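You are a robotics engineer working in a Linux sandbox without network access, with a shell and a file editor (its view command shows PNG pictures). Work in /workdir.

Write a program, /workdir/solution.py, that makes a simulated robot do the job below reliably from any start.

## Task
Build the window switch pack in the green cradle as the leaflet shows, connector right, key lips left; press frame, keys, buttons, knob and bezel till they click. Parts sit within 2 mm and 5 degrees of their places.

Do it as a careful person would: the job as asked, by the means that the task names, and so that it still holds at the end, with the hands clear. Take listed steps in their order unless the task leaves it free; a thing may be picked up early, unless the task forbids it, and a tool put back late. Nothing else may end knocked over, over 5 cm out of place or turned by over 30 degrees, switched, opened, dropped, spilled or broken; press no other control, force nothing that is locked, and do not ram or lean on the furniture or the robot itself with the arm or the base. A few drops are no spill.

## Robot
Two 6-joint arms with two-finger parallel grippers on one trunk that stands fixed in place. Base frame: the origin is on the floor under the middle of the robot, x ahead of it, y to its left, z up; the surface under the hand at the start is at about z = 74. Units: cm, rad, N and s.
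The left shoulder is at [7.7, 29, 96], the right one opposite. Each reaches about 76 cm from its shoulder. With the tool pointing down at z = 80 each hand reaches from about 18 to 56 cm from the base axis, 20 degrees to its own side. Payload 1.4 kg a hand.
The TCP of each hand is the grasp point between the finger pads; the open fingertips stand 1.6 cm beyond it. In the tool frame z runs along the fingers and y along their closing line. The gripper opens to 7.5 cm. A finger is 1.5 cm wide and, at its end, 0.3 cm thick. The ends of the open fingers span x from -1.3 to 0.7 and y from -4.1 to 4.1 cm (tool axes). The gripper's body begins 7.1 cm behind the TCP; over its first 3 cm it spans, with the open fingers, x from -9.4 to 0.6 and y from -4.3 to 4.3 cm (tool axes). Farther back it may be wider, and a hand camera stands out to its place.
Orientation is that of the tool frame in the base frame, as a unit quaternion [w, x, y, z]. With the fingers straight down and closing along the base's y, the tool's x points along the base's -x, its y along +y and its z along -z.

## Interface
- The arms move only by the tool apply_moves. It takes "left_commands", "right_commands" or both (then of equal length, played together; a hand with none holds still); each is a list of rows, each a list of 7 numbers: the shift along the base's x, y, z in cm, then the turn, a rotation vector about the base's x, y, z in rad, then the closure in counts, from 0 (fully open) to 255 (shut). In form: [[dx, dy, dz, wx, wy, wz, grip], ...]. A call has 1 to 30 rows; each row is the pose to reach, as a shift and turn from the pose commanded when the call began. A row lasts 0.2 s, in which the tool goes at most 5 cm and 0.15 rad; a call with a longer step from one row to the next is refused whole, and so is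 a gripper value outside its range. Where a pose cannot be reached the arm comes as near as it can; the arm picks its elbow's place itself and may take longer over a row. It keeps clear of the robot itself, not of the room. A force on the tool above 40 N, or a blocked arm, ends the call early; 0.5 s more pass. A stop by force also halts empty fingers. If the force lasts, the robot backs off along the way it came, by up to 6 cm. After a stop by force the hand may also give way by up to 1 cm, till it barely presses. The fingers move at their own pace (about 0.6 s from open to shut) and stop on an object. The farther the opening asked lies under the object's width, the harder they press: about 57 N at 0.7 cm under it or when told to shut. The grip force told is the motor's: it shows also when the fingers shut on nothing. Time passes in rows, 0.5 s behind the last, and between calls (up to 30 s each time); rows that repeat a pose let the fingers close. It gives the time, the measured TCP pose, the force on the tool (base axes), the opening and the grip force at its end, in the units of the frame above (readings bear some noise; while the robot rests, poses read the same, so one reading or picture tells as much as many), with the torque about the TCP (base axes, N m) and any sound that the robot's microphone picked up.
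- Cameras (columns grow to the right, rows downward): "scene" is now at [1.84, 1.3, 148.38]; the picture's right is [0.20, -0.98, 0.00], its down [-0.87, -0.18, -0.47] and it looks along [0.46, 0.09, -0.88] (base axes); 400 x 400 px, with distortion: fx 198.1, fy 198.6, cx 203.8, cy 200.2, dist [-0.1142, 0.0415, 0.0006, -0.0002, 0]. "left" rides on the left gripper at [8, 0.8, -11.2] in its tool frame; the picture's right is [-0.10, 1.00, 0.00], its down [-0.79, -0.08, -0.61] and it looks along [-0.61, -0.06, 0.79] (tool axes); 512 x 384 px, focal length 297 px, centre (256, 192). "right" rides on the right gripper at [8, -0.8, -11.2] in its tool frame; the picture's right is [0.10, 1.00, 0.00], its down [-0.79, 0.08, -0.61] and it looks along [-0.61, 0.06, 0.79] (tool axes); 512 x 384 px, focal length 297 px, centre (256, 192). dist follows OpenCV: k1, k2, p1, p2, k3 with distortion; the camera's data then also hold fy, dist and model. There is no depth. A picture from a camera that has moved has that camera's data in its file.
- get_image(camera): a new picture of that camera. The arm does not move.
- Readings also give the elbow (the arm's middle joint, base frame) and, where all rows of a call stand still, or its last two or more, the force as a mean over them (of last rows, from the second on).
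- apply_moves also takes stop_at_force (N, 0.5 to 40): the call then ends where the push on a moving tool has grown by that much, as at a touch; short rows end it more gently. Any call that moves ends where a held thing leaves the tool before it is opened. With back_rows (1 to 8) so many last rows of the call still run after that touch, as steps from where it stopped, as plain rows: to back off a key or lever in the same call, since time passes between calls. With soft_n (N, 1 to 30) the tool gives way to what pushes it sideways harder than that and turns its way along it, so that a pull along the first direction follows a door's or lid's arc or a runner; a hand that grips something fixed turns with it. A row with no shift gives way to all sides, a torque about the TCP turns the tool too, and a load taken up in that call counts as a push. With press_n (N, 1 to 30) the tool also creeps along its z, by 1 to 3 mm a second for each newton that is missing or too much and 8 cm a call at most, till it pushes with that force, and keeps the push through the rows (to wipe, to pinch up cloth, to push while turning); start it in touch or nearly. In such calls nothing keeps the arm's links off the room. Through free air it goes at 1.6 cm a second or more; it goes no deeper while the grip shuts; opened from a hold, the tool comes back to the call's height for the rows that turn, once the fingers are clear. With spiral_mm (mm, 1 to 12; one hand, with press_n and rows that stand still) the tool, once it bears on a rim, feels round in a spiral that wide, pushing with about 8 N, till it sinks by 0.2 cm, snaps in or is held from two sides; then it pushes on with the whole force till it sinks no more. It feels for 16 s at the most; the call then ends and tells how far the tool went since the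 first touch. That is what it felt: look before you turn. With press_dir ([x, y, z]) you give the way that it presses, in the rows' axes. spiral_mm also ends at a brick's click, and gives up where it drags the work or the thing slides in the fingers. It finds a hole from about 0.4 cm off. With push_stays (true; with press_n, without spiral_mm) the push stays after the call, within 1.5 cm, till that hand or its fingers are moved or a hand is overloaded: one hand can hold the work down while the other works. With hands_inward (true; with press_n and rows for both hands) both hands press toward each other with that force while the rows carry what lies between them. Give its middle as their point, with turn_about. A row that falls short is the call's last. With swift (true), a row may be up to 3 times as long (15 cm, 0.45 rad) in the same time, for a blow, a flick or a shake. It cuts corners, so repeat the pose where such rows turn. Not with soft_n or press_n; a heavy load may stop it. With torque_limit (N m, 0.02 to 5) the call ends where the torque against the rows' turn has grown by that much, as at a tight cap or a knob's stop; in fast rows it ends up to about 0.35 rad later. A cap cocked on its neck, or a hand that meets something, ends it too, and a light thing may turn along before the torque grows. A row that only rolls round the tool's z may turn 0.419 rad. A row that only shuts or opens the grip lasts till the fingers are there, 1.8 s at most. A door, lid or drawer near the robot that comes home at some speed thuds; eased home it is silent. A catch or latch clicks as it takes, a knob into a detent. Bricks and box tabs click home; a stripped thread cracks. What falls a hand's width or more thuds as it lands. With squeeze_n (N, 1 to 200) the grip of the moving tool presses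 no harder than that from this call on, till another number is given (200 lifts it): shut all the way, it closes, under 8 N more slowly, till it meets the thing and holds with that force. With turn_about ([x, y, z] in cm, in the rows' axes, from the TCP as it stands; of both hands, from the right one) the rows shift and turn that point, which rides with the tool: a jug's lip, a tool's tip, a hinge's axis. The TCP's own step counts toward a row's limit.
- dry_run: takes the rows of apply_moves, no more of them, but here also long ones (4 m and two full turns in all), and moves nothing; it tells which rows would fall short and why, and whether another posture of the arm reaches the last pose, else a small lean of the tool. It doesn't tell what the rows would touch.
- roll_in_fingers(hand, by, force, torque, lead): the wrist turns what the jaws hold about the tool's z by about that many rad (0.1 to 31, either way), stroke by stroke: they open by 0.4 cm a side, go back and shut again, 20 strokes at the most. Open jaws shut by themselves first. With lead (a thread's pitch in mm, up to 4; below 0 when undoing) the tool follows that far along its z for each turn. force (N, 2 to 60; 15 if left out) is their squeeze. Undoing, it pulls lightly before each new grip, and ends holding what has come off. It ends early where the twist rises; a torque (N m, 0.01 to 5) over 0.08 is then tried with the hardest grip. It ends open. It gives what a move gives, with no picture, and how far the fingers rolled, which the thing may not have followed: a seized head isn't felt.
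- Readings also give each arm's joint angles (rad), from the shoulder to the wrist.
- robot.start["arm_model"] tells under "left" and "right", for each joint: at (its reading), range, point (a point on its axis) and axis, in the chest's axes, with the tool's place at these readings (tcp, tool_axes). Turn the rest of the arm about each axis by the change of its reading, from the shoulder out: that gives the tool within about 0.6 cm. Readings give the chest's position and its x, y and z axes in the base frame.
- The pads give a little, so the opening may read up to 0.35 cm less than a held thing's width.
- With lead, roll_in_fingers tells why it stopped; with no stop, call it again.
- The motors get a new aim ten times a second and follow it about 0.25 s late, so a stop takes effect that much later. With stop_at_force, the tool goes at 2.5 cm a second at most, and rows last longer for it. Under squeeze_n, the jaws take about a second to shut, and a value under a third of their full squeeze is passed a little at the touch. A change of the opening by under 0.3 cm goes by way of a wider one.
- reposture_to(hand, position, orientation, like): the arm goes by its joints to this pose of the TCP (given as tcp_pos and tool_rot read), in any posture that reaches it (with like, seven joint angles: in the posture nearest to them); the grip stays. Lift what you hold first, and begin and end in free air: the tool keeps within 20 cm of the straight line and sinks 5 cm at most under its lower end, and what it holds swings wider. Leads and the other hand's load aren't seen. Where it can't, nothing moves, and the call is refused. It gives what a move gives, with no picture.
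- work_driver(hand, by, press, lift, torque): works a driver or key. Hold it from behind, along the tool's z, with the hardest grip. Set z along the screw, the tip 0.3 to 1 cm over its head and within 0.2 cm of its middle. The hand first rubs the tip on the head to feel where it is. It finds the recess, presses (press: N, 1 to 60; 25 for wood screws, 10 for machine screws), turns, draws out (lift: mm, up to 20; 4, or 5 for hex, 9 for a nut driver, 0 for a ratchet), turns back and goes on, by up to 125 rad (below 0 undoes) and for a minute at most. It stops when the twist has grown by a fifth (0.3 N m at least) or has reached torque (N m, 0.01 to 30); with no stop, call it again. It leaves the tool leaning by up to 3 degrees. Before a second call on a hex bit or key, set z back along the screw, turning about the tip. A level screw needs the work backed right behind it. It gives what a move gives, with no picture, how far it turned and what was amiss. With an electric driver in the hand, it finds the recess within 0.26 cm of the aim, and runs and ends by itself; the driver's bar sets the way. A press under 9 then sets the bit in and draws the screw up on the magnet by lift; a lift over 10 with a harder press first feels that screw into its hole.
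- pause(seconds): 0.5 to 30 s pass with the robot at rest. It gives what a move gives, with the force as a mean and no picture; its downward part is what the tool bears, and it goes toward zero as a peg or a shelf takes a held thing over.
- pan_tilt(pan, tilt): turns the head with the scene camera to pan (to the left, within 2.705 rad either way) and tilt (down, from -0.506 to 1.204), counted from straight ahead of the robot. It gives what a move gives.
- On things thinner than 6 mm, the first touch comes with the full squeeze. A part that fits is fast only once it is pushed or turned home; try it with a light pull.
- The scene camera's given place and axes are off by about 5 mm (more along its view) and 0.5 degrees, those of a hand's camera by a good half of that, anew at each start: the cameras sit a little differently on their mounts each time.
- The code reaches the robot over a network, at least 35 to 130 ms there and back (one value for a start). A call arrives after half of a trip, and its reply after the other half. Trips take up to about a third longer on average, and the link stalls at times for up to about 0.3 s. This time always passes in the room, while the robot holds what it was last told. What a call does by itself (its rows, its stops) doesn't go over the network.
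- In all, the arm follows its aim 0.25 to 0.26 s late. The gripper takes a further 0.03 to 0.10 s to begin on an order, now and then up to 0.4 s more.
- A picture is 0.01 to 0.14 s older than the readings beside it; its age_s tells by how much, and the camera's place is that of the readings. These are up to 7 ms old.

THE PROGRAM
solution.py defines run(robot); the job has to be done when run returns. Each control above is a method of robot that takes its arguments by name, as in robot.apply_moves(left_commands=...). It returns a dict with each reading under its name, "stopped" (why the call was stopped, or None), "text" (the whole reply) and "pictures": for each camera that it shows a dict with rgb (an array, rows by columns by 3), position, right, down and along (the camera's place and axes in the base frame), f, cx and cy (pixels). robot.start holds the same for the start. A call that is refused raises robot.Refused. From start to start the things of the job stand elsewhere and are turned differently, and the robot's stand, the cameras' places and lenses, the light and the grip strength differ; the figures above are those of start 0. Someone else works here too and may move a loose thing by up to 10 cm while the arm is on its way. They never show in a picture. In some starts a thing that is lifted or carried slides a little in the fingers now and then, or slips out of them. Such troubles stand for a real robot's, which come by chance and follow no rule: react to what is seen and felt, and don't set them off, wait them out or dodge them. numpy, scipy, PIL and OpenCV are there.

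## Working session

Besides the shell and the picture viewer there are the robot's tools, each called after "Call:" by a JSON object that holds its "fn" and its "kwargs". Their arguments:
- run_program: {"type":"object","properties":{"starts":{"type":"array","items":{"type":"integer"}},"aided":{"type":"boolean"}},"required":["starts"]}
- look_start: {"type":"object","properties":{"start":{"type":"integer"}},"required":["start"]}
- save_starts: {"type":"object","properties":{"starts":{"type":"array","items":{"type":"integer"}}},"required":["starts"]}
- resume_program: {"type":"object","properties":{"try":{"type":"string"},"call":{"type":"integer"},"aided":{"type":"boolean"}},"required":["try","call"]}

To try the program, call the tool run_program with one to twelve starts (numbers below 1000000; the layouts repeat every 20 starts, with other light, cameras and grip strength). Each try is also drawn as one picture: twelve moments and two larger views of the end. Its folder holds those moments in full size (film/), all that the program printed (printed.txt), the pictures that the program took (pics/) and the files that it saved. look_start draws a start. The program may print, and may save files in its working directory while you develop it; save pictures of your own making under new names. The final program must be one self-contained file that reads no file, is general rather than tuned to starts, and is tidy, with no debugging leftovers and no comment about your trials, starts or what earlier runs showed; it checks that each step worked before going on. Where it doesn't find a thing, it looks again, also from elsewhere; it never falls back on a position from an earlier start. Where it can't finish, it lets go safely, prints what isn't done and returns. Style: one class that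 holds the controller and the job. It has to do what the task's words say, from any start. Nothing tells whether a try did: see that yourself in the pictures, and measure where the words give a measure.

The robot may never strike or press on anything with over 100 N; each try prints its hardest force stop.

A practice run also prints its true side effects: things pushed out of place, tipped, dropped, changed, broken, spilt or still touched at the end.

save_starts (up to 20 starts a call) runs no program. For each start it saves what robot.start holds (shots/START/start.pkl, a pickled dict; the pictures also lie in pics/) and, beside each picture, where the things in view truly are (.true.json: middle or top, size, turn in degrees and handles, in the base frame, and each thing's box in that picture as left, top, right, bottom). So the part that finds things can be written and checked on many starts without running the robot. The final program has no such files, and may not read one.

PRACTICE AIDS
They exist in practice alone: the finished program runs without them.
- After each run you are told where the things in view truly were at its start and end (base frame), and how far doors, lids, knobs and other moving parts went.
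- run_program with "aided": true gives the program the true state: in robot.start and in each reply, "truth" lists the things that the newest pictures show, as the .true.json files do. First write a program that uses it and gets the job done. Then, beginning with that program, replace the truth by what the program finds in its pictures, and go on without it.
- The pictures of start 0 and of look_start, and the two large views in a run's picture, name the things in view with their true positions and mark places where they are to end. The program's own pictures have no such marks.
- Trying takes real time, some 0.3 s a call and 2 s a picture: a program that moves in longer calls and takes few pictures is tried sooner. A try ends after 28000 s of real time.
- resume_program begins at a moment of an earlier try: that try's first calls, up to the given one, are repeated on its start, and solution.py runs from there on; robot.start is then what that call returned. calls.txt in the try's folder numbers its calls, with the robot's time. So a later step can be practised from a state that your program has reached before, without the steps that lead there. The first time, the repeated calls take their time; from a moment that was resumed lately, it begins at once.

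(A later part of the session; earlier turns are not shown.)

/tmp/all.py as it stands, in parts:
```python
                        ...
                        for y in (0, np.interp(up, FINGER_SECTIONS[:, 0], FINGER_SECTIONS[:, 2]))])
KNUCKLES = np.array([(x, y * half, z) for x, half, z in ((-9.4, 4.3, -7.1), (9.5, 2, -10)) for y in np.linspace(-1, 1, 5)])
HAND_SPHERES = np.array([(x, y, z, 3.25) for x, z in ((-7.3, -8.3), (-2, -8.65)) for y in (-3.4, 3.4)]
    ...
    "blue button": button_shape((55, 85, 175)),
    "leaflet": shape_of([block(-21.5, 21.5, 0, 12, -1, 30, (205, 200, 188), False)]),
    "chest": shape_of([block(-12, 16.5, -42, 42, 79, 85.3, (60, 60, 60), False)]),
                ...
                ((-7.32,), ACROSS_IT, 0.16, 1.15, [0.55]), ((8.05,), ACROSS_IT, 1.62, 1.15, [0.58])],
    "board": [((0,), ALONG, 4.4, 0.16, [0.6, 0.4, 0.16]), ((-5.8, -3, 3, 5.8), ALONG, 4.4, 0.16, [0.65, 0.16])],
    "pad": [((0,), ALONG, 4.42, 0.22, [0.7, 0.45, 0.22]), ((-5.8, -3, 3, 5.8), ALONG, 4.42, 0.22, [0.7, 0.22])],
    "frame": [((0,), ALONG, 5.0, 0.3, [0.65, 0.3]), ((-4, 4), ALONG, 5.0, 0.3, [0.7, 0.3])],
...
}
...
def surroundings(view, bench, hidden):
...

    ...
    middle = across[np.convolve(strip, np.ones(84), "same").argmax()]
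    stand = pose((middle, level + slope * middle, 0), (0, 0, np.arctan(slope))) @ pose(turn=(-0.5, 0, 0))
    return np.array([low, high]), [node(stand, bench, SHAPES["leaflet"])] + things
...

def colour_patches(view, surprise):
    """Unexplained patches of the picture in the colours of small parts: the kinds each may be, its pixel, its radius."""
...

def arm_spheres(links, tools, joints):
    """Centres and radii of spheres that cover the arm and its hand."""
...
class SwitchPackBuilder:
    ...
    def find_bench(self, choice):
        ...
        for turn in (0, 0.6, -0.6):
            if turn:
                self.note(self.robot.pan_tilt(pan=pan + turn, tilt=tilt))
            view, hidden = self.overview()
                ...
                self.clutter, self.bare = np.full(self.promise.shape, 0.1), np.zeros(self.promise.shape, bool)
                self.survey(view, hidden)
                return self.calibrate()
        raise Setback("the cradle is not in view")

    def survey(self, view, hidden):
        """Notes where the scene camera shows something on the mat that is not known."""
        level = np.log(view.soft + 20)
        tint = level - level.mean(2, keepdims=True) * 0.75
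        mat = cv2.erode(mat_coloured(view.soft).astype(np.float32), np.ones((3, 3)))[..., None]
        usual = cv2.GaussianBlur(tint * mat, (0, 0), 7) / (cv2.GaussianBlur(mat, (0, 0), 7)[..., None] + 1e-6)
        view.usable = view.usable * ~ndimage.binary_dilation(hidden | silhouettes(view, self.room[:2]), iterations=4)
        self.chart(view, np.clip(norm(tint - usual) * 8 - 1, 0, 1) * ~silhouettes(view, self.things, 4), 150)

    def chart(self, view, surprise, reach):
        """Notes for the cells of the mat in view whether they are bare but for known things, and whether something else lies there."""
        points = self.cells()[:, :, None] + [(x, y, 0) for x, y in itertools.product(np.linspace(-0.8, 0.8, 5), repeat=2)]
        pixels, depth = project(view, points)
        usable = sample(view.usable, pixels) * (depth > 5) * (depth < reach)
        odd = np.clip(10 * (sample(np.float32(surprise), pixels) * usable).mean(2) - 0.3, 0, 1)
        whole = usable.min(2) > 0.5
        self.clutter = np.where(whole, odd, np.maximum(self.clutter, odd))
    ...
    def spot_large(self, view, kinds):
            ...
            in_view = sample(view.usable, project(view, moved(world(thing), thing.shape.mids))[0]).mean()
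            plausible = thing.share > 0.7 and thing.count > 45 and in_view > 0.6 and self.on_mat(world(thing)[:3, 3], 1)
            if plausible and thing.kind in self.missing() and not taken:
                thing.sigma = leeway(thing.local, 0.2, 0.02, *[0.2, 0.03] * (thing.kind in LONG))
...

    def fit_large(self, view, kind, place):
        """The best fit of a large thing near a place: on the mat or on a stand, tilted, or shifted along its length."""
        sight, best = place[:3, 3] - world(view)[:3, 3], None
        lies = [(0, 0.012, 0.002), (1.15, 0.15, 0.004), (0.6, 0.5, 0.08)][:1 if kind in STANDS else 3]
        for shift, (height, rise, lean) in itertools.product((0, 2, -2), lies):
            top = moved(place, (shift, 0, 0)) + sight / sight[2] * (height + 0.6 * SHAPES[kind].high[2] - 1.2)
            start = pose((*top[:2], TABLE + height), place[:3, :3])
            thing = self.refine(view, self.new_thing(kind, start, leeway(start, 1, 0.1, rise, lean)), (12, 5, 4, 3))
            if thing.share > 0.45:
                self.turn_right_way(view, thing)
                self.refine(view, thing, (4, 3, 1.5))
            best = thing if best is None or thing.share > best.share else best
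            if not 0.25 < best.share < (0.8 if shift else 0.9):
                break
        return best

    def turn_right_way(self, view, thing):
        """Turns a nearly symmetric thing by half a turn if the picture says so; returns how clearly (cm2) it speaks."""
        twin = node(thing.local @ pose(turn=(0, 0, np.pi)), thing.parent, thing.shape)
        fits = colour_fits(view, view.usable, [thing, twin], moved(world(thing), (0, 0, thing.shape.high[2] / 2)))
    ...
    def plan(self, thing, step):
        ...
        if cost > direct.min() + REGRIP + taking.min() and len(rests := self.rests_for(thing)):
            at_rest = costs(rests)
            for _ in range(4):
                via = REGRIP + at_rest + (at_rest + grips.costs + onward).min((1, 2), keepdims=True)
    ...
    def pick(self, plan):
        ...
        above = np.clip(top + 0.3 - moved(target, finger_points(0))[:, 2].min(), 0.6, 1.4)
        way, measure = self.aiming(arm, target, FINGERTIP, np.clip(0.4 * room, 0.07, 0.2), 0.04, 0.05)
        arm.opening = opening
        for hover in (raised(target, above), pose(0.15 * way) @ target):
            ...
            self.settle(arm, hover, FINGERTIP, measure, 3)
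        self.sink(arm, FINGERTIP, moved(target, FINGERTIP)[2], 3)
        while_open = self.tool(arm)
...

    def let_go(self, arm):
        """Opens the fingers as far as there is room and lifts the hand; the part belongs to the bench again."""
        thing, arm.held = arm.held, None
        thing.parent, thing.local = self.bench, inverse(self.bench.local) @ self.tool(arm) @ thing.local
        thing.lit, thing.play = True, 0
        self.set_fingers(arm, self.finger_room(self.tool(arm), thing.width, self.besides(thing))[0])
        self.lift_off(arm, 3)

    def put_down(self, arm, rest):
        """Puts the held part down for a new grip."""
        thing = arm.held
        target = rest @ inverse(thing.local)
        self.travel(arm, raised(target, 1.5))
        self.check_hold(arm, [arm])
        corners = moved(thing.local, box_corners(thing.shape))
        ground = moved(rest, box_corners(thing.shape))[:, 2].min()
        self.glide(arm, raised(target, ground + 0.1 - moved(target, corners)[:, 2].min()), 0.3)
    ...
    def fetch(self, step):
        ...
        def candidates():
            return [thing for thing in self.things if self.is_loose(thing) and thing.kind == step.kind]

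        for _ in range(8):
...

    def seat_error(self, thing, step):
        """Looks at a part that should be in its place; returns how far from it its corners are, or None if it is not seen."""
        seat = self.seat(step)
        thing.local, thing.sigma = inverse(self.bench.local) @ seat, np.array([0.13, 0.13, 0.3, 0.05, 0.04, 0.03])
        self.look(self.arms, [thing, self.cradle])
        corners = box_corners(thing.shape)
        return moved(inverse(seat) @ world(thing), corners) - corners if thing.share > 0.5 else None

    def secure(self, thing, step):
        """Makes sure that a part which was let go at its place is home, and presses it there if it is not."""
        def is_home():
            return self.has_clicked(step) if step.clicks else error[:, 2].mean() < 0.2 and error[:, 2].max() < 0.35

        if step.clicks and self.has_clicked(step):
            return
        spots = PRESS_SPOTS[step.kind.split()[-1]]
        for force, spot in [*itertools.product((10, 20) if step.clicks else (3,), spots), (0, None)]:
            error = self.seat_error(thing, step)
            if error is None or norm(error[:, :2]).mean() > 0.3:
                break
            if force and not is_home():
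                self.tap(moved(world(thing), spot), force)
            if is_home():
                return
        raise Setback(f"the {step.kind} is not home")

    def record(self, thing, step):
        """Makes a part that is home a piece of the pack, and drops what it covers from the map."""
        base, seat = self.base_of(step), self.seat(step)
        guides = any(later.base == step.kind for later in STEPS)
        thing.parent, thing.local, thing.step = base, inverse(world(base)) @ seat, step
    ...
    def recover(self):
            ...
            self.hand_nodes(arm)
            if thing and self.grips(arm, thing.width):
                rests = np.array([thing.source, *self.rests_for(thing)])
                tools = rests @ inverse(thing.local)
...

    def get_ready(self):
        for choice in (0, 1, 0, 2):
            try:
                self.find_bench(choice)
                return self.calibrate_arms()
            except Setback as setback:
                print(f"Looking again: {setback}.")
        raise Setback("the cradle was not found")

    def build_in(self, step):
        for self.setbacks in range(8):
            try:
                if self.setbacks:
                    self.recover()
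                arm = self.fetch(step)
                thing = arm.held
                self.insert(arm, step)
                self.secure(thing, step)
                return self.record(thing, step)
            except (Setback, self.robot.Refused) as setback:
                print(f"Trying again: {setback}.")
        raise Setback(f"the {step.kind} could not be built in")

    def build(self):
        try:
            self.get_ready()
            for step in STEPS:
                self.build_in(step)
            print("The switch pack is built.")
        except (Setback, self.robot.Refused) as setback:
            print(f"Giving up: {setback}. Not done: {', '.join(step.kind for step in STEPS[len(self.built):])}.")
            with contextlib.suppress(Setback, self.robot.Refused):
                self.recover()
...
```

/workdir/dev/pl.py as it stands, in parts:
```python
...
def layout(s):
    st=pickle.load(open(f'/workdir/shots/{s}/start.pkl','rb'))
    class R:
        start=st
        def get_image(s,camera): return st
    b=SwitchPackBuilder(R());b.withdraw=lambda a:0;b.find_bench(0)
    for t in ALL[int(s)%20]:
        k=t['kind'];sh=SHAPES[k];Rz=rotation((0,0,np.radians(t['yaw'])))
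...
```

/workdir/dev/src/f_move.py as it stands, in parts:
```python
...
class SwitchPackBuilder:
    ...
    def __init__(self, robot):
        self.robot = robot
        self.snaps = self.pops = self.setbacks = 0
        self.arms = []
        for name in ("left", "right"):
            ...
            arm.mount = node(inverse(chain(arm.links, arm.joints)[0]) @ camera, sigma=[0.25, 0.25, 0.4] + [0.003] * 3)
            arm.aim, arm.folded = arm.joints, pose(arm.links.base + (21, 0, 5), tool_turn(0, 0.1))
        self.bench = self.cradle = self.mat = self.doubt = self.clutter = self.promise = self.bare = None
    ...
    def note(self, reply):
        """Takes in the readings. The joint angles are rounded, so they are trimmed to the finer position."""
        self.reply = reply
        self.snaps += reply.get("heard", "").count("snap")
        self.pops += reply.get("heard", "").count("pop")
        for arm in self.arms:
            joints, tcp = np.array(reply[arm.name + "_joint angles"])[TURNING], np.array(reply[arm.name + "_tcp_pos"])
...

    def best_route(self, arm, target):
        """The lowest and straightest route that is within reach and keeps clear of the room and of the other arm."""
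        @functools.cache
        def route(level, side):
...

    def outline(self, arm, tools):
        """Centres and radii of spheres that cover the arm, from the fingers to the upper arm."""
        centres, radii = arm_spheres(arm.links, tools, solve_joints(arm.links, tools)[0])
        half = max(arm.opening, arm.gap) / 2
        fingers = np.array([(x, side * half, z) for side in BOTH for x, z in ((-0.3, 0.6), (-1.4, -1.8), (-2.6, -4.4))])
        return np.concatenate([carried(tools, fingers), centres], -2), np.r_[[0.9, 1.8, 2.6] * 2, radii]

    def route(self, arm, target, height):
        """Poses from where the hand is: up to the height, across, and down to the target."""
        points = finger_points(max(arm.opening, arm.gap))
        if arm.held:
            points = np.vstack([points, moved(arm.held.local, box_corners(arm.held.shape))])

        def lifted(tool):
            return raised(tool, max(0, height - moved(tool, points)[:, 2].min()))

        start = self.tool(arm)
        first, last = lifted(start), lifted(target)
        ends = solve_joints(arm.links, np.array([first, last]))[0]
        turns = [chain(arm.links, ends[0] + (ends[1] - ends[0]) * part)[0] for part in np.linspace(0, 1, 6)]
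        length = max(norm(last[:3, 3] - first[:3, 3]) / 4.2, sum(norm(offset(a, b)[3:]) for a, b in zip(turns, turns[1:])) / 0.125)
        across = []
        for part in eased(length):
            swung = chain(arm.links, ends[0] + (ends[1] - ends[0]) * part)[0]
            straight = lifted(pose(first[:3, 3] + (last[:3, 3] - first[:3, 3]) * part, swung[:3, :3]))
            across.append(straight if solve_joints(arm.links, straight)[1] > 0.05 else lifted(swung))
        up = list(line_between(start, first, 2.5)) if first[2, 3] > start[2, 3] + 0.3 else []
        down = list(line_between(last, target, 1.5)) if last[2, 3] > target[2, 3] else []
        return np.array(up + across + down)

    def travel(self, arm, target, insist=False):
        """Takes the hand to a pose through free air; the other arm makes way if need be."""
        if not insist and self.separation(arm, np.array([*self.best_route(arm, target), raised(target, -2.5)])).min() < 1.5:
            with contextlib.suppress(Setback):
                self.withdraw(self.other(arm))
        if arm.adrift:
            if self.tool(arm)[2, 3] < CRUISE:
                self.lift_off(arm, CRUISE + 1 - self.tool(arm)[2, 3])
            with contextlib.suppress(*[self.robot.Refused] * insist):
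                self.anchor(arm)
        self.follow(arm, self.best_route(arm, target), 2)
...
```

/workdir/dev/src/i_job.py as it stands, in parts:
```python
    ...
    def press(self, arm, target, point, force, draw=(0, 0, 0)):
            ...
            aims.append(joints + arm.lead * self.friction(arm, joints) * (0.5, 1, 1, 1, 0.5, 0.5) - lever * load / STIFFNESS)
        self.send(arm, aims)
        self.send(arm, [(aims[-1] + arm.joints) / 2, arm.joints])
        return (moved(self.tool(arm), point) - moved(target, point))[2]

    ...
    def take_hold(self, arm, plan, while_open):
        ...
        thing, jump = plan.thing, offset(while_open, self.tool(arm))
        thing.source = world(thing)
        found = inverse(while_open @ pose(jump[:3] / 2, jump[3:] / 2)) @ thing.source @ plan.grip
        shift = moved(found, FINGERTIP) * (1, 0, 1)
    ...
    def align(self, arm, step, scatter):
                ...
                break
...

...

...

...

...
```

```bash
cd /workdir/dev && cat > t.py <<'EOF'
from ed import *
put('f','''
    def margins(self, arm, tools):
        """For each tool pose, what the arm has to spare (cm) toward the room, the other arm and its joints' limits."""
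        return np.array([self.clearance(arm, tools) - 1.5, self.separation(arm, tools) - 3, 20 * self.reach(arm, tools)[1]])

    def best_route(self, arm, target):
        """The lowest and straightest route that is within reach and keeps clear of the room and of the other arm."""
        @functools.cache
        def route(level, side):
            return self.route(arm, target, CRUISE + (0, 5, 12)[level], (0, 10, -10)[side])

        def trouble(*choice):
            shortfall = (2, 1, 2) @ np.maximum(-self.margins(arm, route(*choice)), 0)
            return shortfall.max() + 0.05 * shortfall.sum()

        return route(*cheapest(np.add.outer((0, 0.2, 0.4), (0, 0.4, 0.4)), trouble)[1])
''')
s=open(path('f')).read()
a,b=span(s,'margins','    ');d=s[a:b];s=s[:a].rstrip('\n')+s[b:];s=s.replace('    def best_route',d+'\n\n    def best_route');open(path('f'),'w').write(s)
put('f','''
    def outline(self, arm, tools):
        """Centres and radii of spheres that cover the arm, from what it holds to the upper arm."""
        centres, radii = arm_spheres(arm.links, tools, solve_joints(arm.links, tools)[0])
        half = max(arm.opening, arm.gap) / 2
        tips = np.array([(*corner, 0.3) for corner in self.load_corners(arm)]
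                        + [(x, side * half, z, radius) for side in BOTH for x, z, radius in FINGER_SPHERES])
        return np.concatenate([carried(tools, tips[:, :3]), centres], -2), np.r_[tips[:, 3], radii]

    def load_corners(self, arm):
        """The corners of the held part, if any, in the tool frame."""
        return moved(arm.held.local, box_corners(arm.held.shape)) if arm.held else np.zeros((0, 3))

    def route(self, arm, target, height, swerve):
        """Poses from where the hand is: up to the height, across in a bow that swerves so far, and down to the target."""
        points = np.vstack([finger_points(max(arm.opening, arm.gap)), self.load_corners(arm)])

        def lifted(tool):
            return raised(tool, max(0, height - moved(tool, points)[:, 2].min()))

        start = self.tool(arm)
        first, last = lifted(start), lifted(target)
        way = last[:3, 3] - first[:3, 3]
        bow = swerve * unit(np.cross(way, (0, 0, 1)))
        ends = solve_joints(arm.links, np.array([first, last]))[0]
        turns = [chain(arm.links, ends[0] + (ends[1] - ends[0]) * part)[0] for part in np.linspace(0, 1, 6)]
        length = max(norm(way + 3 * bow) / 4.2, sum(norm(offset(a, b)[3:]) for a, b in zip(turns, turns[1:])) / 0.125)
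        across = []
        for part in eased(length):
            swung = chain(arm.links, ends[0] + (ends[1] - ends[0]) * part)[0]
            straight = lifted(pose(first[:3, 3] + way * part + bow * np.sin(np.pi * part), swung[:3, :3]))
            across.append(straight if solve_joints(arm.links, straight)[1] > 0.05 or swerve else lifted(swung))
        up = list(line_between(start, first, 2.5)) if first[2, 3] > start[2, 3] + 0.3 else []
        down = list(line_between(last, target, 1.5)) if last[2, 3] > target[2, 3] else []
        return np.array(up + across + down)

    def back_away(self, arm):
        """Brings a hand that has been stopped into free air: up, and then away from what is near."""
        if self.tool(arm)[2, 3] < CRUISE:
            self.lift_off(arm, CRUISE + 1 - self.tool(arm)[2, 3])
        tools = np.array([pose(shift) @ self.tool(arm) for shift in itertools.product((0, 4, -4), (0, 4, -4), (0, 4))])
        self.glide(arm, tools[np.minimum(self.margins(arm, tools), 1).sum(0).argmax()], 1.5)

    def travel(self, arm, target, insist=False):
        """Takes the hand to a pose through free air; the other arm makes way if need be."""
        if not insist and self.separation(arm, np.array([*self.route(arm, target, CRUISE, 0), raised(target, -2.5)])).min() < 3:
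            with contextlib.suppress(Setback):
                self.withdraw(self.other(arm))
        if arm.adrift:
            self.back_away(arm)
            with contextlib.suppress(*[self.robot.Refused] * insist):
                self.anchor(arm)
        self.follow(arm, self.best_route(arm, target), 2)
''')
sub('b','KNUCKLES =','FINGER_SPHERES = [(-0.3, 0.6, 0.9), (-1.4, -1.8, 1.8), (-2.6, -4.4, 2.6)]\nKNUCKLES =')
sub('f','''arm.aim, arm.folded = arm.joints, pose(arm.links.base + (21, 0, 5), tool_turn(0, 0.1))''','''arm.aim, arm.folded = arm.joints, folded_pose(arm.links, 0)''')
sub('e','''def arm_spheres(''','''def folded_pose(links, outward):
    """The pose of a hand that is drawn back in front of its shoulder, turned away from the other arm by an angle."""
    return pose(links.base, (0, 0, outward * np.sign(links.base[1]))) @ pose((21, 0, 5), tool_turn(0, 0.1))


def arm_spheres(''')
sub('g','''            if turn:
                self.note''','''            if abs(self.reply["head pan, tilt"][0] - pan - turn) > 0.1:
                self.note''')
sub('g','''                self.survey(view, hidden)
                return self.calibrate()''','''                self.survey(view, hidden)
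                for arm in self.arms:
                    arm.folded = self.parking_pose(arm)
                return self.calibrate()''')
put('g','''
    def survey(self, view, hidden):
        """Notes where the scene camera shows something on the mat that is not known."""
        level = np.log(view.soft + 20)
        tint = level - level.mean(2, keepdims=True) * 0.75
        mat = cv2.erode(mat_coloured(view.soft).astype(np.float32), np.ones((3, 3)))[..., None]
        usual = cv2.GaussianBlur(tint * mat, (0, 0), 7) / (cv2.GaussianBlur(mat, (0, 0), 7)[..., None] + 1e-6)
        view.usable = view.usable * ~ndimage.binary_dilation(hidden | silhouettes(view, self.room[:2]), iterations=4)
        self.chart(view, np.clip(norm(tint - usual) * 8 - 1, 0, 1) * ~silhouettes(view, self.things, 4), 150)

    def parking_pose(self, arm):
        """The folded pose that is turned as far from the other arm as the walls allow."""
        tools = np.array([folded_pose(arm.links, outward) for outward in (0.7, 0.35, 0)])
        centres, radii = self.outline(arm, tools)
        return tools[np.minimum((distance_to(self.room[1:], centres) - radii).min(1), 5).argmax()]
''')
sub('i','''        corners = moved(thing.local, box_corners(thing.shape))
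        ground''','''        corners = self.load_corners(arm)
        ground''')
# leaflet
sub('d','stand = pose((middle, level + slope * middle, 0)','stand = pose((middle - 0.8, level + slope * middle - 1.5, 0)')
sub('b','block(-21.5, 21.5, 0, 12, -1, 30,','block(-22.5, 22.5, -0.7, 12, -1, 30,')
sub('h','''            at_rest = costs(rests)
''','''            by_leaflet = np.maximum(moved(inverse(world(self.room[1])), rests[:, :3, 3])[:, 1] + 10, 0)
            at_rest = costs(rests) + 0.2 * by_leaflet[:, None, None]
''')
# flat picks
sub('b','''((-5.8, -3, 3, 5.8), ALONG, 4.4, 0.16, [0.65, 0.16])''','''((-6.6, -5.8, -3, 3, 5.8, 6.6), ALONG, 4.4, 0.16, [0.65, 0.16])''')
sub('b','''((-5.8, -3, 3, 5.8), ALONG, 4.42, 0.22, [0.7, 0.22])''','''((-6.6, -5.8, -3, 3, 5.8, 6.6), ALONG, 4.42, 0.22, [0.7, 0.22])''')
sub('i','''        way, measure = self.aiming(arm, target, FINGERTIP, np.clip(0.4 * room, 0.07, 0.2), 0.04, 0.05)
''','''        lies_flat = thing.kind in LONG and abs(moved(plan.grip, finger_points(0))[:, 2].min()) < 0.03
        way, measure = self.aiming(arm, target, FINGERTIP, np.clip(0.4 * room, 0.07, 0.2), 0.04, 0.012 if lies_flat else 0.05)
''')
sub('i','''moved(target, FINGERTIP)[2], 3)''','''moved(target, FINGERTIP)[2] - 0.2 * lies_flat, 3)''')
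EOF
python3 t.py; python3 - <<'EOF'
import sys; sys.path.insert(0,'/workdir/dev')
from lib import *
C=calls(rundir(23,5),False)
for c in C[:8]:
    if c[0]!='mark': print(c[0],[k for k in c[2] if 'head' in k or k in('left_tcp_pos',)])
EOF
```

```text
start ['left_tcp_pos', 'head pan, tilt']
reposture_to ['left_tcp_pos', 'head pan, tilt']
apply_moves ['left_tcp_pos', 'head pan, tilt']
reposture_to ['left_tcp_pos', 'head pan, tilt']
apply_moves ['left_tcp_pos', 'head pan, tilt']
get_image []
apply_moves ['left_tcp_pos', 'head pan, tilt']
```

```bash
cd /workdir/dev && cat > t.py <<'EOF'
from ed import *
sub('f','''        self.snaps = self.pops = self.setbacks = 0
''','''        self.clicks = self.setbacks = 0
''')
sub('f','''        self.snaps += reply.get("heard", "").count("snap")
        self.pops += reply.get("heard", "").count("pop")
''','''        self.clicks += reply.get("heard", "").count("snap") - reply.get("heard", "").count("pop")
''')
sub('f','''"""Takes in the readings. The joint angles are rounded, so they are trimmed to the finer position."""''',
'''"""Takes in the readings and counts clicks. The joint angles are rounded, so they are trimmed to the position."""''')
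sub('i','''        self.send(arm, aims)
        self.send(arm, [(aims[-1] + arm.joints) / 2, arm.joints])
''','''        with contextlib.suppress(Setback):
            self.send(arm, aims)
        self.send(arm, [(arm.aim + arm.joints) / 2, arm.joints])
''')
put('i','''
    def insert(self, arm, step):
        """Sets the held part into its place, presses it till it clicks if it is to, and lets it go."""
        thing = arm.held
        thing.shape = SHAPES.get("lifted " + step.kind, thing.shape)
        for attempt in range(4):
            if not attempt or arm.adrift:
                self.travel(arm, self.seated_tool(arm, step, step.entry + 1.8))
            self.align(arm, step, 0.03 * attempt)
            for force in (1, 5, 10, 16):
                high = self.press(arm, self.seated_tool(arm, step), thing.local[:3, 3], force)
                entered = high < 0.65 * step.entry
                if self.is_fast(thing) if step.clicks else entered:
                    return self.let_go(arm)
                if force > 1 and not entered or arm.adrift:
                    break
            if entered:
                return self.let_go(arm)
            self.lift_off(arm, step.entry + 1.5 - min(high, step.entry))
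        raise Setback(f"the {step.kind} does not go in")

    def is_fast(self, thing):
        """Whether a click has been heard since the part was taken."""
        return self.clicks > thing.clicks
''')
drop('i','has_clicked')
sub('i','''        thing.source = world(thing)
''','''        thing.source, thing.clicks = world(thing), self.clicks
''')
sub('i','''            if round_number and self.settle(arm, hover, point, measure, 0) < 1.1 + 0.15 * round_number:
                break
''','''            if self.is_fast(thing) or round_number and self.settle(arm, hover, point, measure, 0) < 1.1 + 0.15 * round_number:
                break
''')
EOF
python3 t.py; grep -n "has_clicked\|snaps\|pops" src/*.py
```

```text
src/i_job.py:332:            return self.has_clicked(step) if step.clicks else error[:, 2].mean() < 0.2 and error[:, 2].max() < 0.35
src/i_job.py:334:        if step.clicks and self.has_clicked(step):
```

```bash
cd /workdir/dev && cat > t.py <<'EOF'
from ed import *
sub('f','''        self.clicks = self.setbacks = 0
''','''        self.snaps = self.pops = self.setbacks = 0
''')
sub('f','''        self.clicks += reply.get("heard", "").count("snap") - reply.get("heard", "").count("pop")
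''','''        self.snaps += reply.get("heard", "").count("snap")
        self.pops += reply.get("heard", "").count("pop")
''')
sub('i','thing.source, thing.clicks = world(thing), self.clicks','thing.source, thing.snaps = world(thing), self.snaps')
put('i','''
    def is_fast(self, thing):
        """Whether a click has been heard since the part was taken."""
        return self.snaps > thing.snaps

    def has_clicked(self, step):
        """Whether a click has been heard for each part that needs one, up to this step, and none has popped out since."""
        return self.snaps - self.pops >= sum(thing.step.clicks for thing in self.built) + step.clicks
''')
put('i','''
    def seat_error(self, thing, step):
        """Looks at a part that should be in its place; returns how far from it its corners are, or None if it is not seen."""
        seat, corners = self.seat(step), box_corners(thing.shape)
        self.set_free(thing, seat)
        thing.sigma = np.array([0.13, 0.13, 0.3, 0.05, 0.04, 0.03])
        views = self.look(self.arms, [thing, self.cradle])
        present = thing.share > 0.5 and sum(explained(view, thing) for view in views) > 0
        return moved(inverse(seat) @ world(thing), corners) - corners if present else None

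    def secure(self, thing, step):
        """Presses a part that has left the hand at its place until it is home, and tells whether it is."""
        def is_home():
            return self.has_clicked(step) if step.clicks else error[:, 2].mean() < 0.2 and error[:, 2].max() < 0.35

        if step.clicks and self.has_clicked(step):
            return True
        for force, spot in [*itertools.product((10, 20) if step.clicks else (3,), PRESS_SPOTS[step.kind.split()[-1]]), (0, None)]:
            error = self.seat_error(thing, step)
            if error is None or norm(error[:, :2]).mean() > 0.3:
                return False
            if force and not is_home():
                self.tap(moved(world(thing), spot), force)
            if is_home():
                return True
        for earlier in reversed(self.built):
            if self.pops and earlier.step.clicks and not self.has_clicked(step):
                self.tap(moved(world(earlier), PRESS_SPOTS[earlier.kind.split()[-1]][0]), 12)
        return is_home()
''')
put('i','''
    def let_go(self, arm):
        """Opens the fingers as far as there is room, and lifts the hand."""
        thing, arm.held = arm.held, None
        self.set_free(thing, self.tool(arm) @ thing.local)
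        self.set_fingers(arm, self.finger_room(self.tool(arm), thing.width, self.besides(thing))[0])
        self.lift_off(arm, 3)

    def set_free(self, thing, place):
        """Notes that a part lies on the bench again."""
        thing.parent, thing.local, thing.lit, thing.play = self.bench, inverse(self.bench.local) @ place, True, 0
        self.things = self.besides(thing) + [thing]
''')
sub('i','''            if thing and self.grips(arm, thing.width):
                rests''','''            if thing and self.is_fast(thing):
                self.let_go(arm)
            elif thing and self.grips(arm, thing.width):
                rests''')
put('i','''
    def get_ready(self):
        for choice in (0, 0, 1, 0, 2):
            try:
                self.find_bench(choice)
                return self.calibrate_arms()
            except (Setback, self.robot.Refused) as setback:
                print(f"Looking again: {setback}.")
        raise Setback("the cradle was not found")

    def over_cradle(self, thing):
        return (np.abs(moved(inverse(self.bench.local), world(thing)[:3, 3])[:2]) < (8, 3.5)).all()

    def build_in(self, step):
        """Does one step. A part that was lost over the cradle may have dropped into its place."""
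        thing = None
        for self.setbacks in range(8):
            try:
                if self.setbacks:
                    self.recover()
                if not (thing and self.over_cradle(thing)):
                    arm = self.fetch(step)
                    thing = arm.held
                    self.insert(arm, step)
                if self.secure(thing, step):
                    return self.record(thing, step)
                thing = None
                raise Setback(f"the {step.kind} is not home")
            except (Setback, self.robot.Refused) as setback:
                print(f"Trying again: {setback}.")
        raise Setback(f"the {step.kind} could not be built in")
''')
sub('i','''            return [thing for thing in self.things if self.is_loose(thing) and thing.kind == step.kind]
''','''            loose = [thing for thing in self.things if self.is_loose(thing) and thing.kind == step.kind]
            return [thing for thing in loose if self.over_cradle(thing)] or loose
''')
sub('d','''def colour_patches(''','''def explained(view, thing):
    """How many more pixels have the expected tone with the thing in the scene than without it."""
    others = [other for other in view.scene if other is not thing]
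    return (surprises(view, others) - surprises(view, others + [thing])).sum()


def colour_patches(''')
put('g','''
    def refine(self, view, thing, reaches, backdrop=()):
        result = fit([(view, thing)], [thing], [*view.scene, *backdrop], reaches)
        thing.share, thing.count = result.share[0], result.count[0]
        return thing
''')
put('g','''
    def fit_large(self, view, kind, place):
        """The best fit of a large thing near a place: on the mat or on a stand, tilted, or shifted along its length."""
        sight, best = place[:3, 3] - world(view)[:3, 3], None
        lies = [(0, 0.012, 0.002), (1.15, 0.15, 0.004), (0.6, 0.5, 0.08)][:1 if kind in STANDS else 3]
        for shift, (height, rise, lean) in itertools.product((0, 2, -2), lies):
            top = moved(place, (shift, 0, 0)) + sight / sight[2] * (height + 0.6 * SHAPES[kind].high[2] - 1.2)
            start = pose((*top[:2], TABLE + height), place[:3, :3])
            on_unseen_stand = height > 0 and kind == "board" and "rails" in self.missing()
            backdrop = [node(raised(start, -height), shape=SHAPES["stand"])] * on_unseen_stand
            thing = self.refine(view, self.new_thing(kind, start, leeway(start, 1, 0.1, rise, lean)), (12, 5, 4, 3), backdrop)
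            if thing.share > 0.45:
                self.turn_right_way(view, thing)
                self.refine(view, thing, (4, 3, 1.5), backdrop)
            best = thing if best is None or thing.share > best.share else best
            if not (0.25 if shift else 0.15) < best.share < (0.8 if shift else 0.9):
                break
        return best
''')
sub('b','''    "leaflet":''','''    "stand": shape_of([slab(6.2, 6.2, 0, 0.25, (110, 110, 110), probed=False)]),
    "leaflet":''')
EOF
python3 t.py; cat > t.py <<'EOF'
from lib import *
for s in (2,15):
    for b,m,V in rebuilt(23,s,lambda m:m['n']<75 and len(m['cams'])==1 and not any(t['held'] and not t['built'] for t in m['things'])):
        old=list(b.things);t=time.time();b.spot_large(V[0],LONG+STANDS[:1]);b.spot_large(V[0],STANDS[1:])
        print(s,m['n'],[(x.kind,x.local[:3,3].round(1),round(x.share,2)) for x in b.things if not among(x,old)],f'{time.time()-t:.1f}')
EOF
python3 t.py
```

```text
2 7 [('board', array([-20.7,  -0.7,   1.1]), np.float64(0.84))] 2.7
2 9 [] 2.4
2 11 [] 2.6
2 13 [] 2.9
2 16 [('housing', array([-17.5,   8.4,  -0.1]), np.float64(0.95)), ('bezel', array([13.7, 10.3, -0.1]), np.float64(0.78))] 4.4
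2 18 [] 3.5
2 21 [] 1.9
2 23 [('bezel', array([13.8, 10.1,  0. ]), np.float64(0.77))] 3.1
2 25 [] 3.0
2 58 [('rack', array([  0. , -10.2,  -0. ]), np.float64(1.0)), ('board', array([-20.7,  -0.6,   1.3]), np.float64(0.75))] 3.2
2 61 [('bezel', array([13.7, 10.2,  0. ]), np.float64(0.96))] 2.4
2 64 [('frame', array([-21. , -20.7,   0.7]), np.float64(0.8)), ('pad', array([-21.2, -10. ,   1.9]), np.float64(0.73)), ('rest', array([-20.8, -16.4,  -0. ]), np.float64(0.96))] 3.8
2 66 [] 0.7
2 71 [] 0.5
2 73 [] 0.9
15 7 [('board', array([-19.8,  -0.9,   1.3]), np.float64(0.82)), ('housing', array([ 0.5,  2.4, -0.1]), np.float64(0.75))] 3.5
15 9 [('bezel', array([18.3,  6.5, -0. ]), np.float64(0.94))] 2.1
15 11 [] 2.8
15 13 [('rack', array([  0. , -10.2,  -0. ]), np.float64(0.99))] 1.9
15 16 [] 1.6
15 18 [] 2.6
15 20 [] 2.7
15 22 [('housing', array([-25.6,  11.9,  -0. ]), np.float64(0.97))] 3.8
15 24 [] 1.1
15 45 [] 1.9
15 47 [] 1.9
```

```bash
cd /workdir/dev && python3 lg.py 23 15 0 24 150 'new|lost'; S=500 python3 show.py 23 15 7:cradle:14
```

```text
+ new housing@[.5 2.4 -.1]1/12 s.75x65
+ new pusher@[-2.9 -5.8 -0 ]120/0 s.93x41
+ new pusher@[-5.3 9.3 0 ]94/0 s.78x42
- lost housing@[.5 2.4 -.1]1/12 s.24x103
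+ new bezel@[18.3 6.5 -0 ]-179/0 s.94x260
+ new blue button@[-4.6 14.3 0 ]26/0 s.95x32
+ new rack@[0 -10.2 -0 ]180/0 s.99x134
+ new pusher@[-5.7 -18.4 0 ]105/0 s.95x42
+ new red button@[2 -15.6 -0 ]94/0 s.99x22
+ new black key@[17.5 -9.7 -0 ]8/0 s.97x43
+ new housing@[-25.6 11.9 -0 ]163/0 s.97x60
```

View /tmp/m.png

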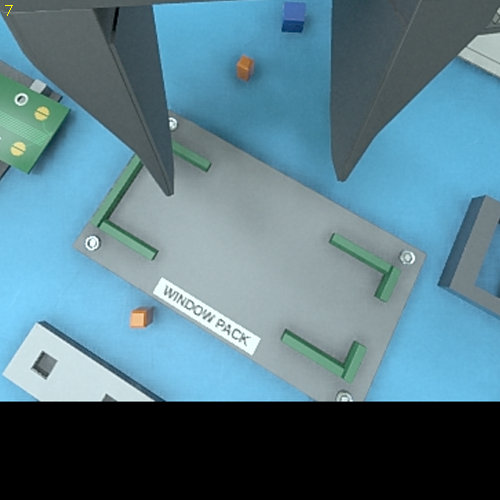

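```bash
cd /workdir/dev && cat > t.py <<'EOF'
from ed import *
sub('g','''            plausible = thing.share > 0.7 and thing.count > 45 and in_view > 0.6 and self.on_mat(world(thing)[:3, 3], 1)
            if plausible and thing.kind in self.missing() and not taken:''','''            has_room = self.on_mat(world(thing)[:3, 3], 1) and distance_to([self.cradle], moved(world(thing), (0, 0, 0.4))) > 0
            if thing.share > 0.7 and thing.count > 45 and in_view > 0.6 and has_room and thing.kind in self.missing() and not taken:''')
EOF
python3 t.py; cat > t.py <<'EOF'
from lib import *
for s in (2,5,6,7,12,15,16,17,18):
    o=[]
    for b,m,V in rebuilt(23,s,lambda m:len(m['cams'])==2 and not any(t['held'] and not t['built'] for t in m['things'])):
        for t in b.things:
            if b.is_loose(t) and b.over_cradle(t): o.append(f"{t.kind[:3]}{t.share:.2f}:"+'/'.join(f'{explained(v,t):.0f}' for v in V))
    print(s,*o)
EOF
python3 t.py
```

```text
2 hou0.79:8199/2195 boa0.91:14491/1102 pad0.91:13612/2094 pus0.93:368/62 pus0.89:365/68 pus0.89:399/62 pus0.85:370/74
5 hou0.86:2890/6740 boa0.94:982/12721 pad0.97:1717/10414 pus0.90:139/353 pus0.85:156/348 pus0.90:138/349 pus0.91:89/340
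6 hou0.74:8997/2213 boa0.86:14306/-289 pad0.79:12847/1467 pus0.95:360/97 pus0.85:397/88 pus0.82:111/367 pus0.91:399/64
7 hou0.83:2456/3395 boa0.88:2731/12323 pad0.87:3321/10715 pus0.86:85/369 pus0.80:110/371 pus0.79:113/370 pus0.79:110/354
12 hou0.82:7288/2323 boa0.97:13017/1939 pad0.90:12036/1563 pus0.90:333/59 pus0.87:338/81 pus0.92:100/350 pus0.71:348/55
15 hou0.81:7284/2228 boa0.95:13578/1807 pad0.92:11243/1542 pus0.91:335/73 pus0.91:345/70 pus0.80:345/77 pus0.77:340/62
16 hou0.84:8425/2245 boa0.95:14585/2133 pad0.91:14066/2235 pus0.94:373/78 pus0.92:360/60 pus0.87:396/71 pus0.86:381/68
17 hou0.78:8153/2173 boa0.94:13696/969 pad0.87:12061/1689 pus0.92:368/67 pus0.84:376/67 pus0.88:368/107 pus0.80:388/103
18 hou0.80:8535/2322 boa0.97:13838/2017 pad0.93:14758/1834 pus0.93:381/85 pus0.91:349/69 pus0.92:385/106 pus0.94:375/81
```

```bash
cd /workdir/dev && (python3 pl.py 0 1 2 3 4 5 6 7 8 9 > /tmp/a.txt & python3 pl.py 10 11 12 13 14 15 16 17 18 19 > /tmp/b.txt; wait; cat /tmp/a.txt /tmp/b.txt); cat > t.py <<'EOF'
from pl import *
for s in range(20):
    b=layout(s);print(s,[ (round(heading(a.folded@pose(turn=(0,0,np.pi))),2), b.reach(a,a.folded)[1].round(2),b.clearance(a,a.folded[None]).round(1)) for a in b.arms])
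EOF
python3 t.py | sed 's/np.float64//g; s/array//g'
```

```text
0 [51.  7.] fra:l5(5.5,26) sil:r50l25(4.4,64) bez:NONE(0.0,71) 3s
1 [ 45. -11.] 2s
2 [52. 18.] pus:l50l20(6.2,56) fra:l-0(3.7,21) gre:l15l25(9.1,39) bez:l50r30l25(8.7,66) 5s
3 [47. 11.] fra:r-0l45(9.0,41) bla:l40l20(4.0,54) bla:r20l45(3.8,53) 4s
4 [54. 11.] bez:l50r30r50l45(30.3,71) bla:r50l25(5.4,66) 5s
5 [ 51. -30.] 2s
6 [46.  7.] 6s
7 [ 55. -10.] hou:l40r-5(5.2,62) boa:l5r-10(9.0,53) bez:r40r35(4.7,61) 9s
8 [49.  8.] hou:l20l20(6.6,45) pus:r35l50l20(8.0,52) fra:l5(3.7,26) sil:l50l20(3.7,65) bez:l40l5l20(12.4,66) blu:r-10l30(3.5,27) 9s
9 [50.  7.] fra:r-0l15(5.4,26) blu:l25l35(3.6,46) 5s
10 [ 46. -35.] 1s
11 [51.  7.] fra:r-0l15(5.4,27) sil:NONE(0.0,69) blu:NONE(0.0,72) 4s
12 [49.  8.] fra:l-0(8.2,25) sil:r35l25(4.5,63) 2s
13 [49.  7.] pus:l50l20(5.0,44) fra:l5(3.9,26) bla:l50l25(5.8,68) red:l20(4.1,39) blu:l50l30(3.7,63) 4s
14 [47. 10.] fra:l-5(4.1,21) 2s
15 [53. 10.] sil:r50l25(4.8,62) blu:NONE(0.0,55) bez:l45l45(5.1,70) 4s
16 [47. 12.] fra:l-5(3.7,20) 2s
17 [49.  9.] fra:l5(3.7,27) sil:l50l25(6.3,66) sil:r50r10l20(5.6,64) 2s
18 [46. 11.] fra:l-0(6.2,27) sil:l50(8.0,67) 2s
19 [47. 12.] boa:l-0l20(4.0,29) bez:l35l-10l20(5.4,62) 7s
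0 [((0.35), (0.18), ([3.7])), ((-0.7), (0.18), ([3.6]))]
1 [((0.7), (0.18), ([3.6])), ((-0.35), (0.18), ([3.6]))]
2 [((0.7), (0.18), ([3.7])), ((-0.7), (0.18), ([3.7]))]
3 [((0.7), (0.18), ([3.7])), ((-0.7), (0.18), ([3.7]))]
4 [((0.7), (0.18), ([3.6])), ((-0.7), (0.18), ([3.7]))]
5 [((0.7), (0.18), ([3.7])), ((-0.7), (0.18), ([3.6]))]
6 [((0.0), (0.18), ([-0.3])), ((-0.7), (0.18), ([-11.3]))]
7 [((0.7), (0.18), ([3.6])), ((0.0), (0.18), ([3.6]))]
8 [((0.7), (0.18), ([3.7])), ((-0.7), (0.18), ([3.3]))]
9 [((0.7), (0.18), ([3.6])), ((-0.7), (0.18), ([3.6]))]
10 [((0.7), (0.18), ([3.6])), ((-0.7), (0.18), ([3.7]))]
11 [((0.7), (0.18), ([3.7])), ((-0.7), (0.18), ([3.6]))]
12 [((0.7), (0.18), ([3.6])), ((-0.7), (0.18), ([3.6]))]
13 [((0.7), (0.18), ([3.8])), ((-0.7), (0.18), ([3.6]))]
14 [((0.7), (0.18), ([3.7])), ((-0.7), (0.18), ([3.6]))]
15 [((0.7), (0.18), ([3.7])), ((-0.7), (0.18), ([3.6]))]
16 [((0.7), (0.18), ([3.6])), ((-0.7), (0.18), ([3.7]))]
17 [((0.7), (0.18), ([3.6])), ((-0.7), (0.18), ([3.6]))]
18 [((0.7), (0.18), ([3.6])), ((-0.7), (0.18), ([3.6]))]
19 [((0.7), (0.18), ([3.6])), ((-0.7), (0.18), ([3.7]))]
```

```bash
cd /workdir/dev && cat > t.py <<'EOF'
from pl import *
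import json
for s in range(20):
    b=layout(s);T=[]
    for f in glob.glob(f'/workdir/shots/{s}/pics/*scene*.true.json'): T=json.load(open(f))
    T=T if isinstance(T,list) else T.get('things',T)
    L=[t for t in T if 'leaf' in t['name'] or 'stand' in t['name']]
    if s==0: print(L)
    l=L[0];c=l.get('centre') or l.get('middle')
    loose=[t for t in b.things if b.is_loose(t)]
    d=[(distance_to(b.room[1:2],moved(world(t),t.shape.mids)).min().round(1),t.kind) for t in loose]
    print(s,b.mat.ravel(),moved(inverse(world(b.room[1])),c).round(1),round(np.degrees(heading(world(b.room[1])))-l['yaw']),*[f'{k}:{x}' for x,k in sorted(d)[:2]])
EOF
python3 t.py
```

```text
[]Traceback (most recent call last):
  File "/workdir/dev/t.py", line 9, in <module>
    l=L[0];c=l.get('centre') or l.get('middle')
      ~^^^
IndexError: list index out of range
```

```bash
cd /workdir/dev && ls ../shots/0 ../shots/0/pics; python3 - <<'EOF'
import json,glob
for s in (0,3):
  for f in glob.glob(f'/workdir/shots/{s}/**/*scene*.true.json',recursive=True):
    T=json.load(open(f));T=T if isinstance(T,list) else T
    print([t['name'] for t in T] if isinstance(T,list) else T.keys()); print(T[0] if isinstance(T,list) else '')
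EOF
```

```text
../shots/0:
pics
start.pkl

../shots/0/pics:
000_left.json
000_left.png
000_left.true.json
000_right.json
000_right.png
000_right.true.json
000_scene.json
000_scene.png
000_scene.true.json
dict_keys(['time_s', 'things'])

dict_keys(['time_s', 'things'])
```

```bash
cd /workdir/dev && python3 - <<'EOF'
import json,glob,collections
N=collections.Counter()
for s in range(20):
  for f in glob.glob(f'/workdir/shots/{s}/pics/*scene*.true.json'):
    for t in json.load(open(f))['things']:
        N[t['name']]+=1
        if N[t['name']]==1 and ('inst' in t['name'] or 'sheet' in t['name'] or 'card' in t['name']): print(t)
print(N)
EOF
ls ../runs/023_start3; tail -c 1800 ../runs/023_start3/printed.txt
```

```text
Counter({'orange pusher': 73, 'silver window key': 38, 'black window key': 37, 'dark grey housing': 20, 'green circuit board': 20, 'silicone key pad': 20, 'white guide frame': 20, 'red push button': 20, 'green push button': 18, 'black mirror knob': 18, 'blue push button': 15, 'grey trim bezel': 13, 'grey tray': 4, 'door': 2, 'orange grease pot': 1, 'leaflet': 1})
calls.pkl
calls.txt
film
film.png
log.txt
pics
printed.txt
solution.py
16 10 1
```

```bash
cd /workdir/dev && python3 - <<'EOF'
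import re
s=open('pl.py').read()
s=s.replace('''    st=pickle.load(open(f'/workdir/shots/{s}/start.pkl','rb'))
    class R:
        start=st
        def get_image(s,camera): return st
    b=SwitchPackBuilder(R());b.withdraw=lambda a:0;b.find_bench(0)
''','''    d=[d for d in sorted(glob.glob(f'/workdir/runs/*_start{s}')) if os.path.exists(d+'/calls.pkl')][-1];C=calls(d,False)
    i=[i for i,c in enumerate(C) if c[0]=='get_image' and 'scene' in c[2]['pictures']][0];p=C[i][2]['pictures']['scene'];p['rgb']=cv2.imread(p['file'])[...,::-1]
    class R:
        start=C[0][2]
        def get_image(s,camera): return C[i][2]
    b=SwitchPackBuilder(R());b.note(C[i-1][2]);b.withdraw=lambda a:0;b.find_bench(0)
''')
open('pl.py','w').write(s)
EOF
cat > t.py <<'EOF'
from pl import *
for s in range(20):
    try: b=layout(s)
    except Exception as e: print(s,repr(e));continue
    loose=[t for t in b.things if b.is_loose(t)]
    d=[(distance_to(b.room[1:2],moved(world(t),t.shape.mids)).min().round(1),t.kind) for t in loose]
    print(s,b.mat.ravel(),b.room[1].local[:2,3].round(1),*[f'{k}:{x}' for x,k in sorted(d)[:2]],[float(round(heading(a.folded@pose(turn=(0,0,np.pi))),2)) for a in b.arms])
EOF
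python3 t.py
```

```text
0 [-33.  -25.5  40.5  39.5] [ 2.7 19.9] bezel:2.6 housing:8.8 [0.7, -0.7]
1 [-32.5 -26.   40.   44. ] [-4.8 17.4] housing:1.2 bezel:1.5 [0.7, -0.35]
2 [-32.5  -25.5   39.    41.42] [ 0.7 16.2] bezel:-0.3 housing:2.5 [0.7, -0.7]
3 [-33.  -26.   40.5  43.5] [ 0.7 19.1] housing:5.3 pusher:5.7 [0.7, -0.7]
4 [-32.5 -26.   40.5  42.5] [ 2.2 20.6] blue button:3.4 housing:4.1 [0.7, -0.7]
5 [-33.  -26.5  40.   44. ] [-4.8 17.9] bezel:4.8 housing:6.1 [0.7, -0.7]
6 [-32.5 -26.   40.   31.5] [ 8.2 20. ] housing:3.6 silver key:8.7 [0.7, -0.7]
7 [-32.5 -25.5  39.5  43.5] [-5.8 18.4] housing:2.5 red button:4.2 [0.7, 0.0]
8 [-32.5 -25.5  40.   43.5] [ 7.7 20.3] housing:1.1 bezel:3.9 [0.7, -0.7]
9 [-32.5 -26.   40.5  41.5] [ 0.2 17. ] green button:1.2 housing:3.5 [0.7, -0.7]
10 [-32.5 -26.   39.5  44. ] [10.2 16.6] bezel:0.8 housing:5.6 [0.7, -0.7]
11 [-33.  -26.5  41.5  43.5] [-0.8 16.2] bezel:1.1 housing:1.5 [0.7, -0.7]
12 [-33.  -26.   40.5  43.5] [-4.8 17.1] housing:2.0 board:11.3 [0.7, -0.7]
13 [-32.  -25.   39.5  38.5] [ 2.7 17.1] pusher:0.9 pusher:3.5 [0.7, -0.7]
14 [-32.5 -26.   40.5  43.5] [-4.8 19. ] housing:2.7 board:10.3 [0.7, -0.7]
15 [-32.  -25.   39.5  42.5] [ 6.7 17.5] blue button:-0.1 housing:3.7 [0.7, -0.7]
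16 [-32.5 -26.   40.5  44. ] [-6.3 18.2] bezel:1.6 housing:7.7 [0.7, -0.7]
17 [-32.  -26.   39.5  43. ] [-4.8 17.2] housing:3.6 pusher:3.9 [0.7, -0.7]
18 [-32.5 -26.   40.   43. ] [-0.3 20.5] bezel:3.8 housing:4.5 [0.7, -0.7]
19 [-33. -26.  40.  43.] [ 0.2 18.9] bezel:3.4 housing:4.6 [0.7, -0.7]
```

```bash
cd /workdir/dev && cat > t.py <<'EOF'
from pl import *
ims=[]
for r,s,P in((23,15,(-4.6,15,0)),(23,2,(13.7,14,0)),(23,16,(5,16,0)),(17,13,(0,15,0)),(17,8,(-10,17,0)),(23,12,(-15,15,0))):
    lb=layout(s);best=None
    for b,m,V in rebuilt(r,s,lambda m:len(m['cams'])==1):
        v=V[0];px,d=project(v,moved(b.bench.local,P))
        sc=norm(px-(256,100))+3*d+200*(sample(v.usable,px[None]+[(0,0),(30,0),(-30,0),(0,30)]).min()<.5)
        if d>5 and(best is None or sc<best[0]): best=(sc,b,v,m['n'])
    _,b,v,n=best;im=u8(v.image,.8)[...,::-1].copy()
    Lf=b.bench.local@lb.room[1].local
    for y,c in((0,(0,0,255)),(-.8,(0,255,255))):
        for x in np.arange(-22.5,22.6,1):
            q=moved(Lf,(x,0,0))+y*unit(Lf[:3,1]*(1,1,0));p,d=project(v,q)
            if d>3: cv2.circle(im,tuple(p.round().astype(int).tolist()),1,c,-1)
    im=im[::-1,::-1].copy();cv2.putText(im,f'{s} {n}',(3,15),0,.5,(0,255,255));ims.append(im)
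cv2.imwrite('/tmp/m.png',np.vstack([np.hstack(ims[:3]),np.hstack(ims[3:])]))
EOF
python3 t.py
```

```text
(no output)
```

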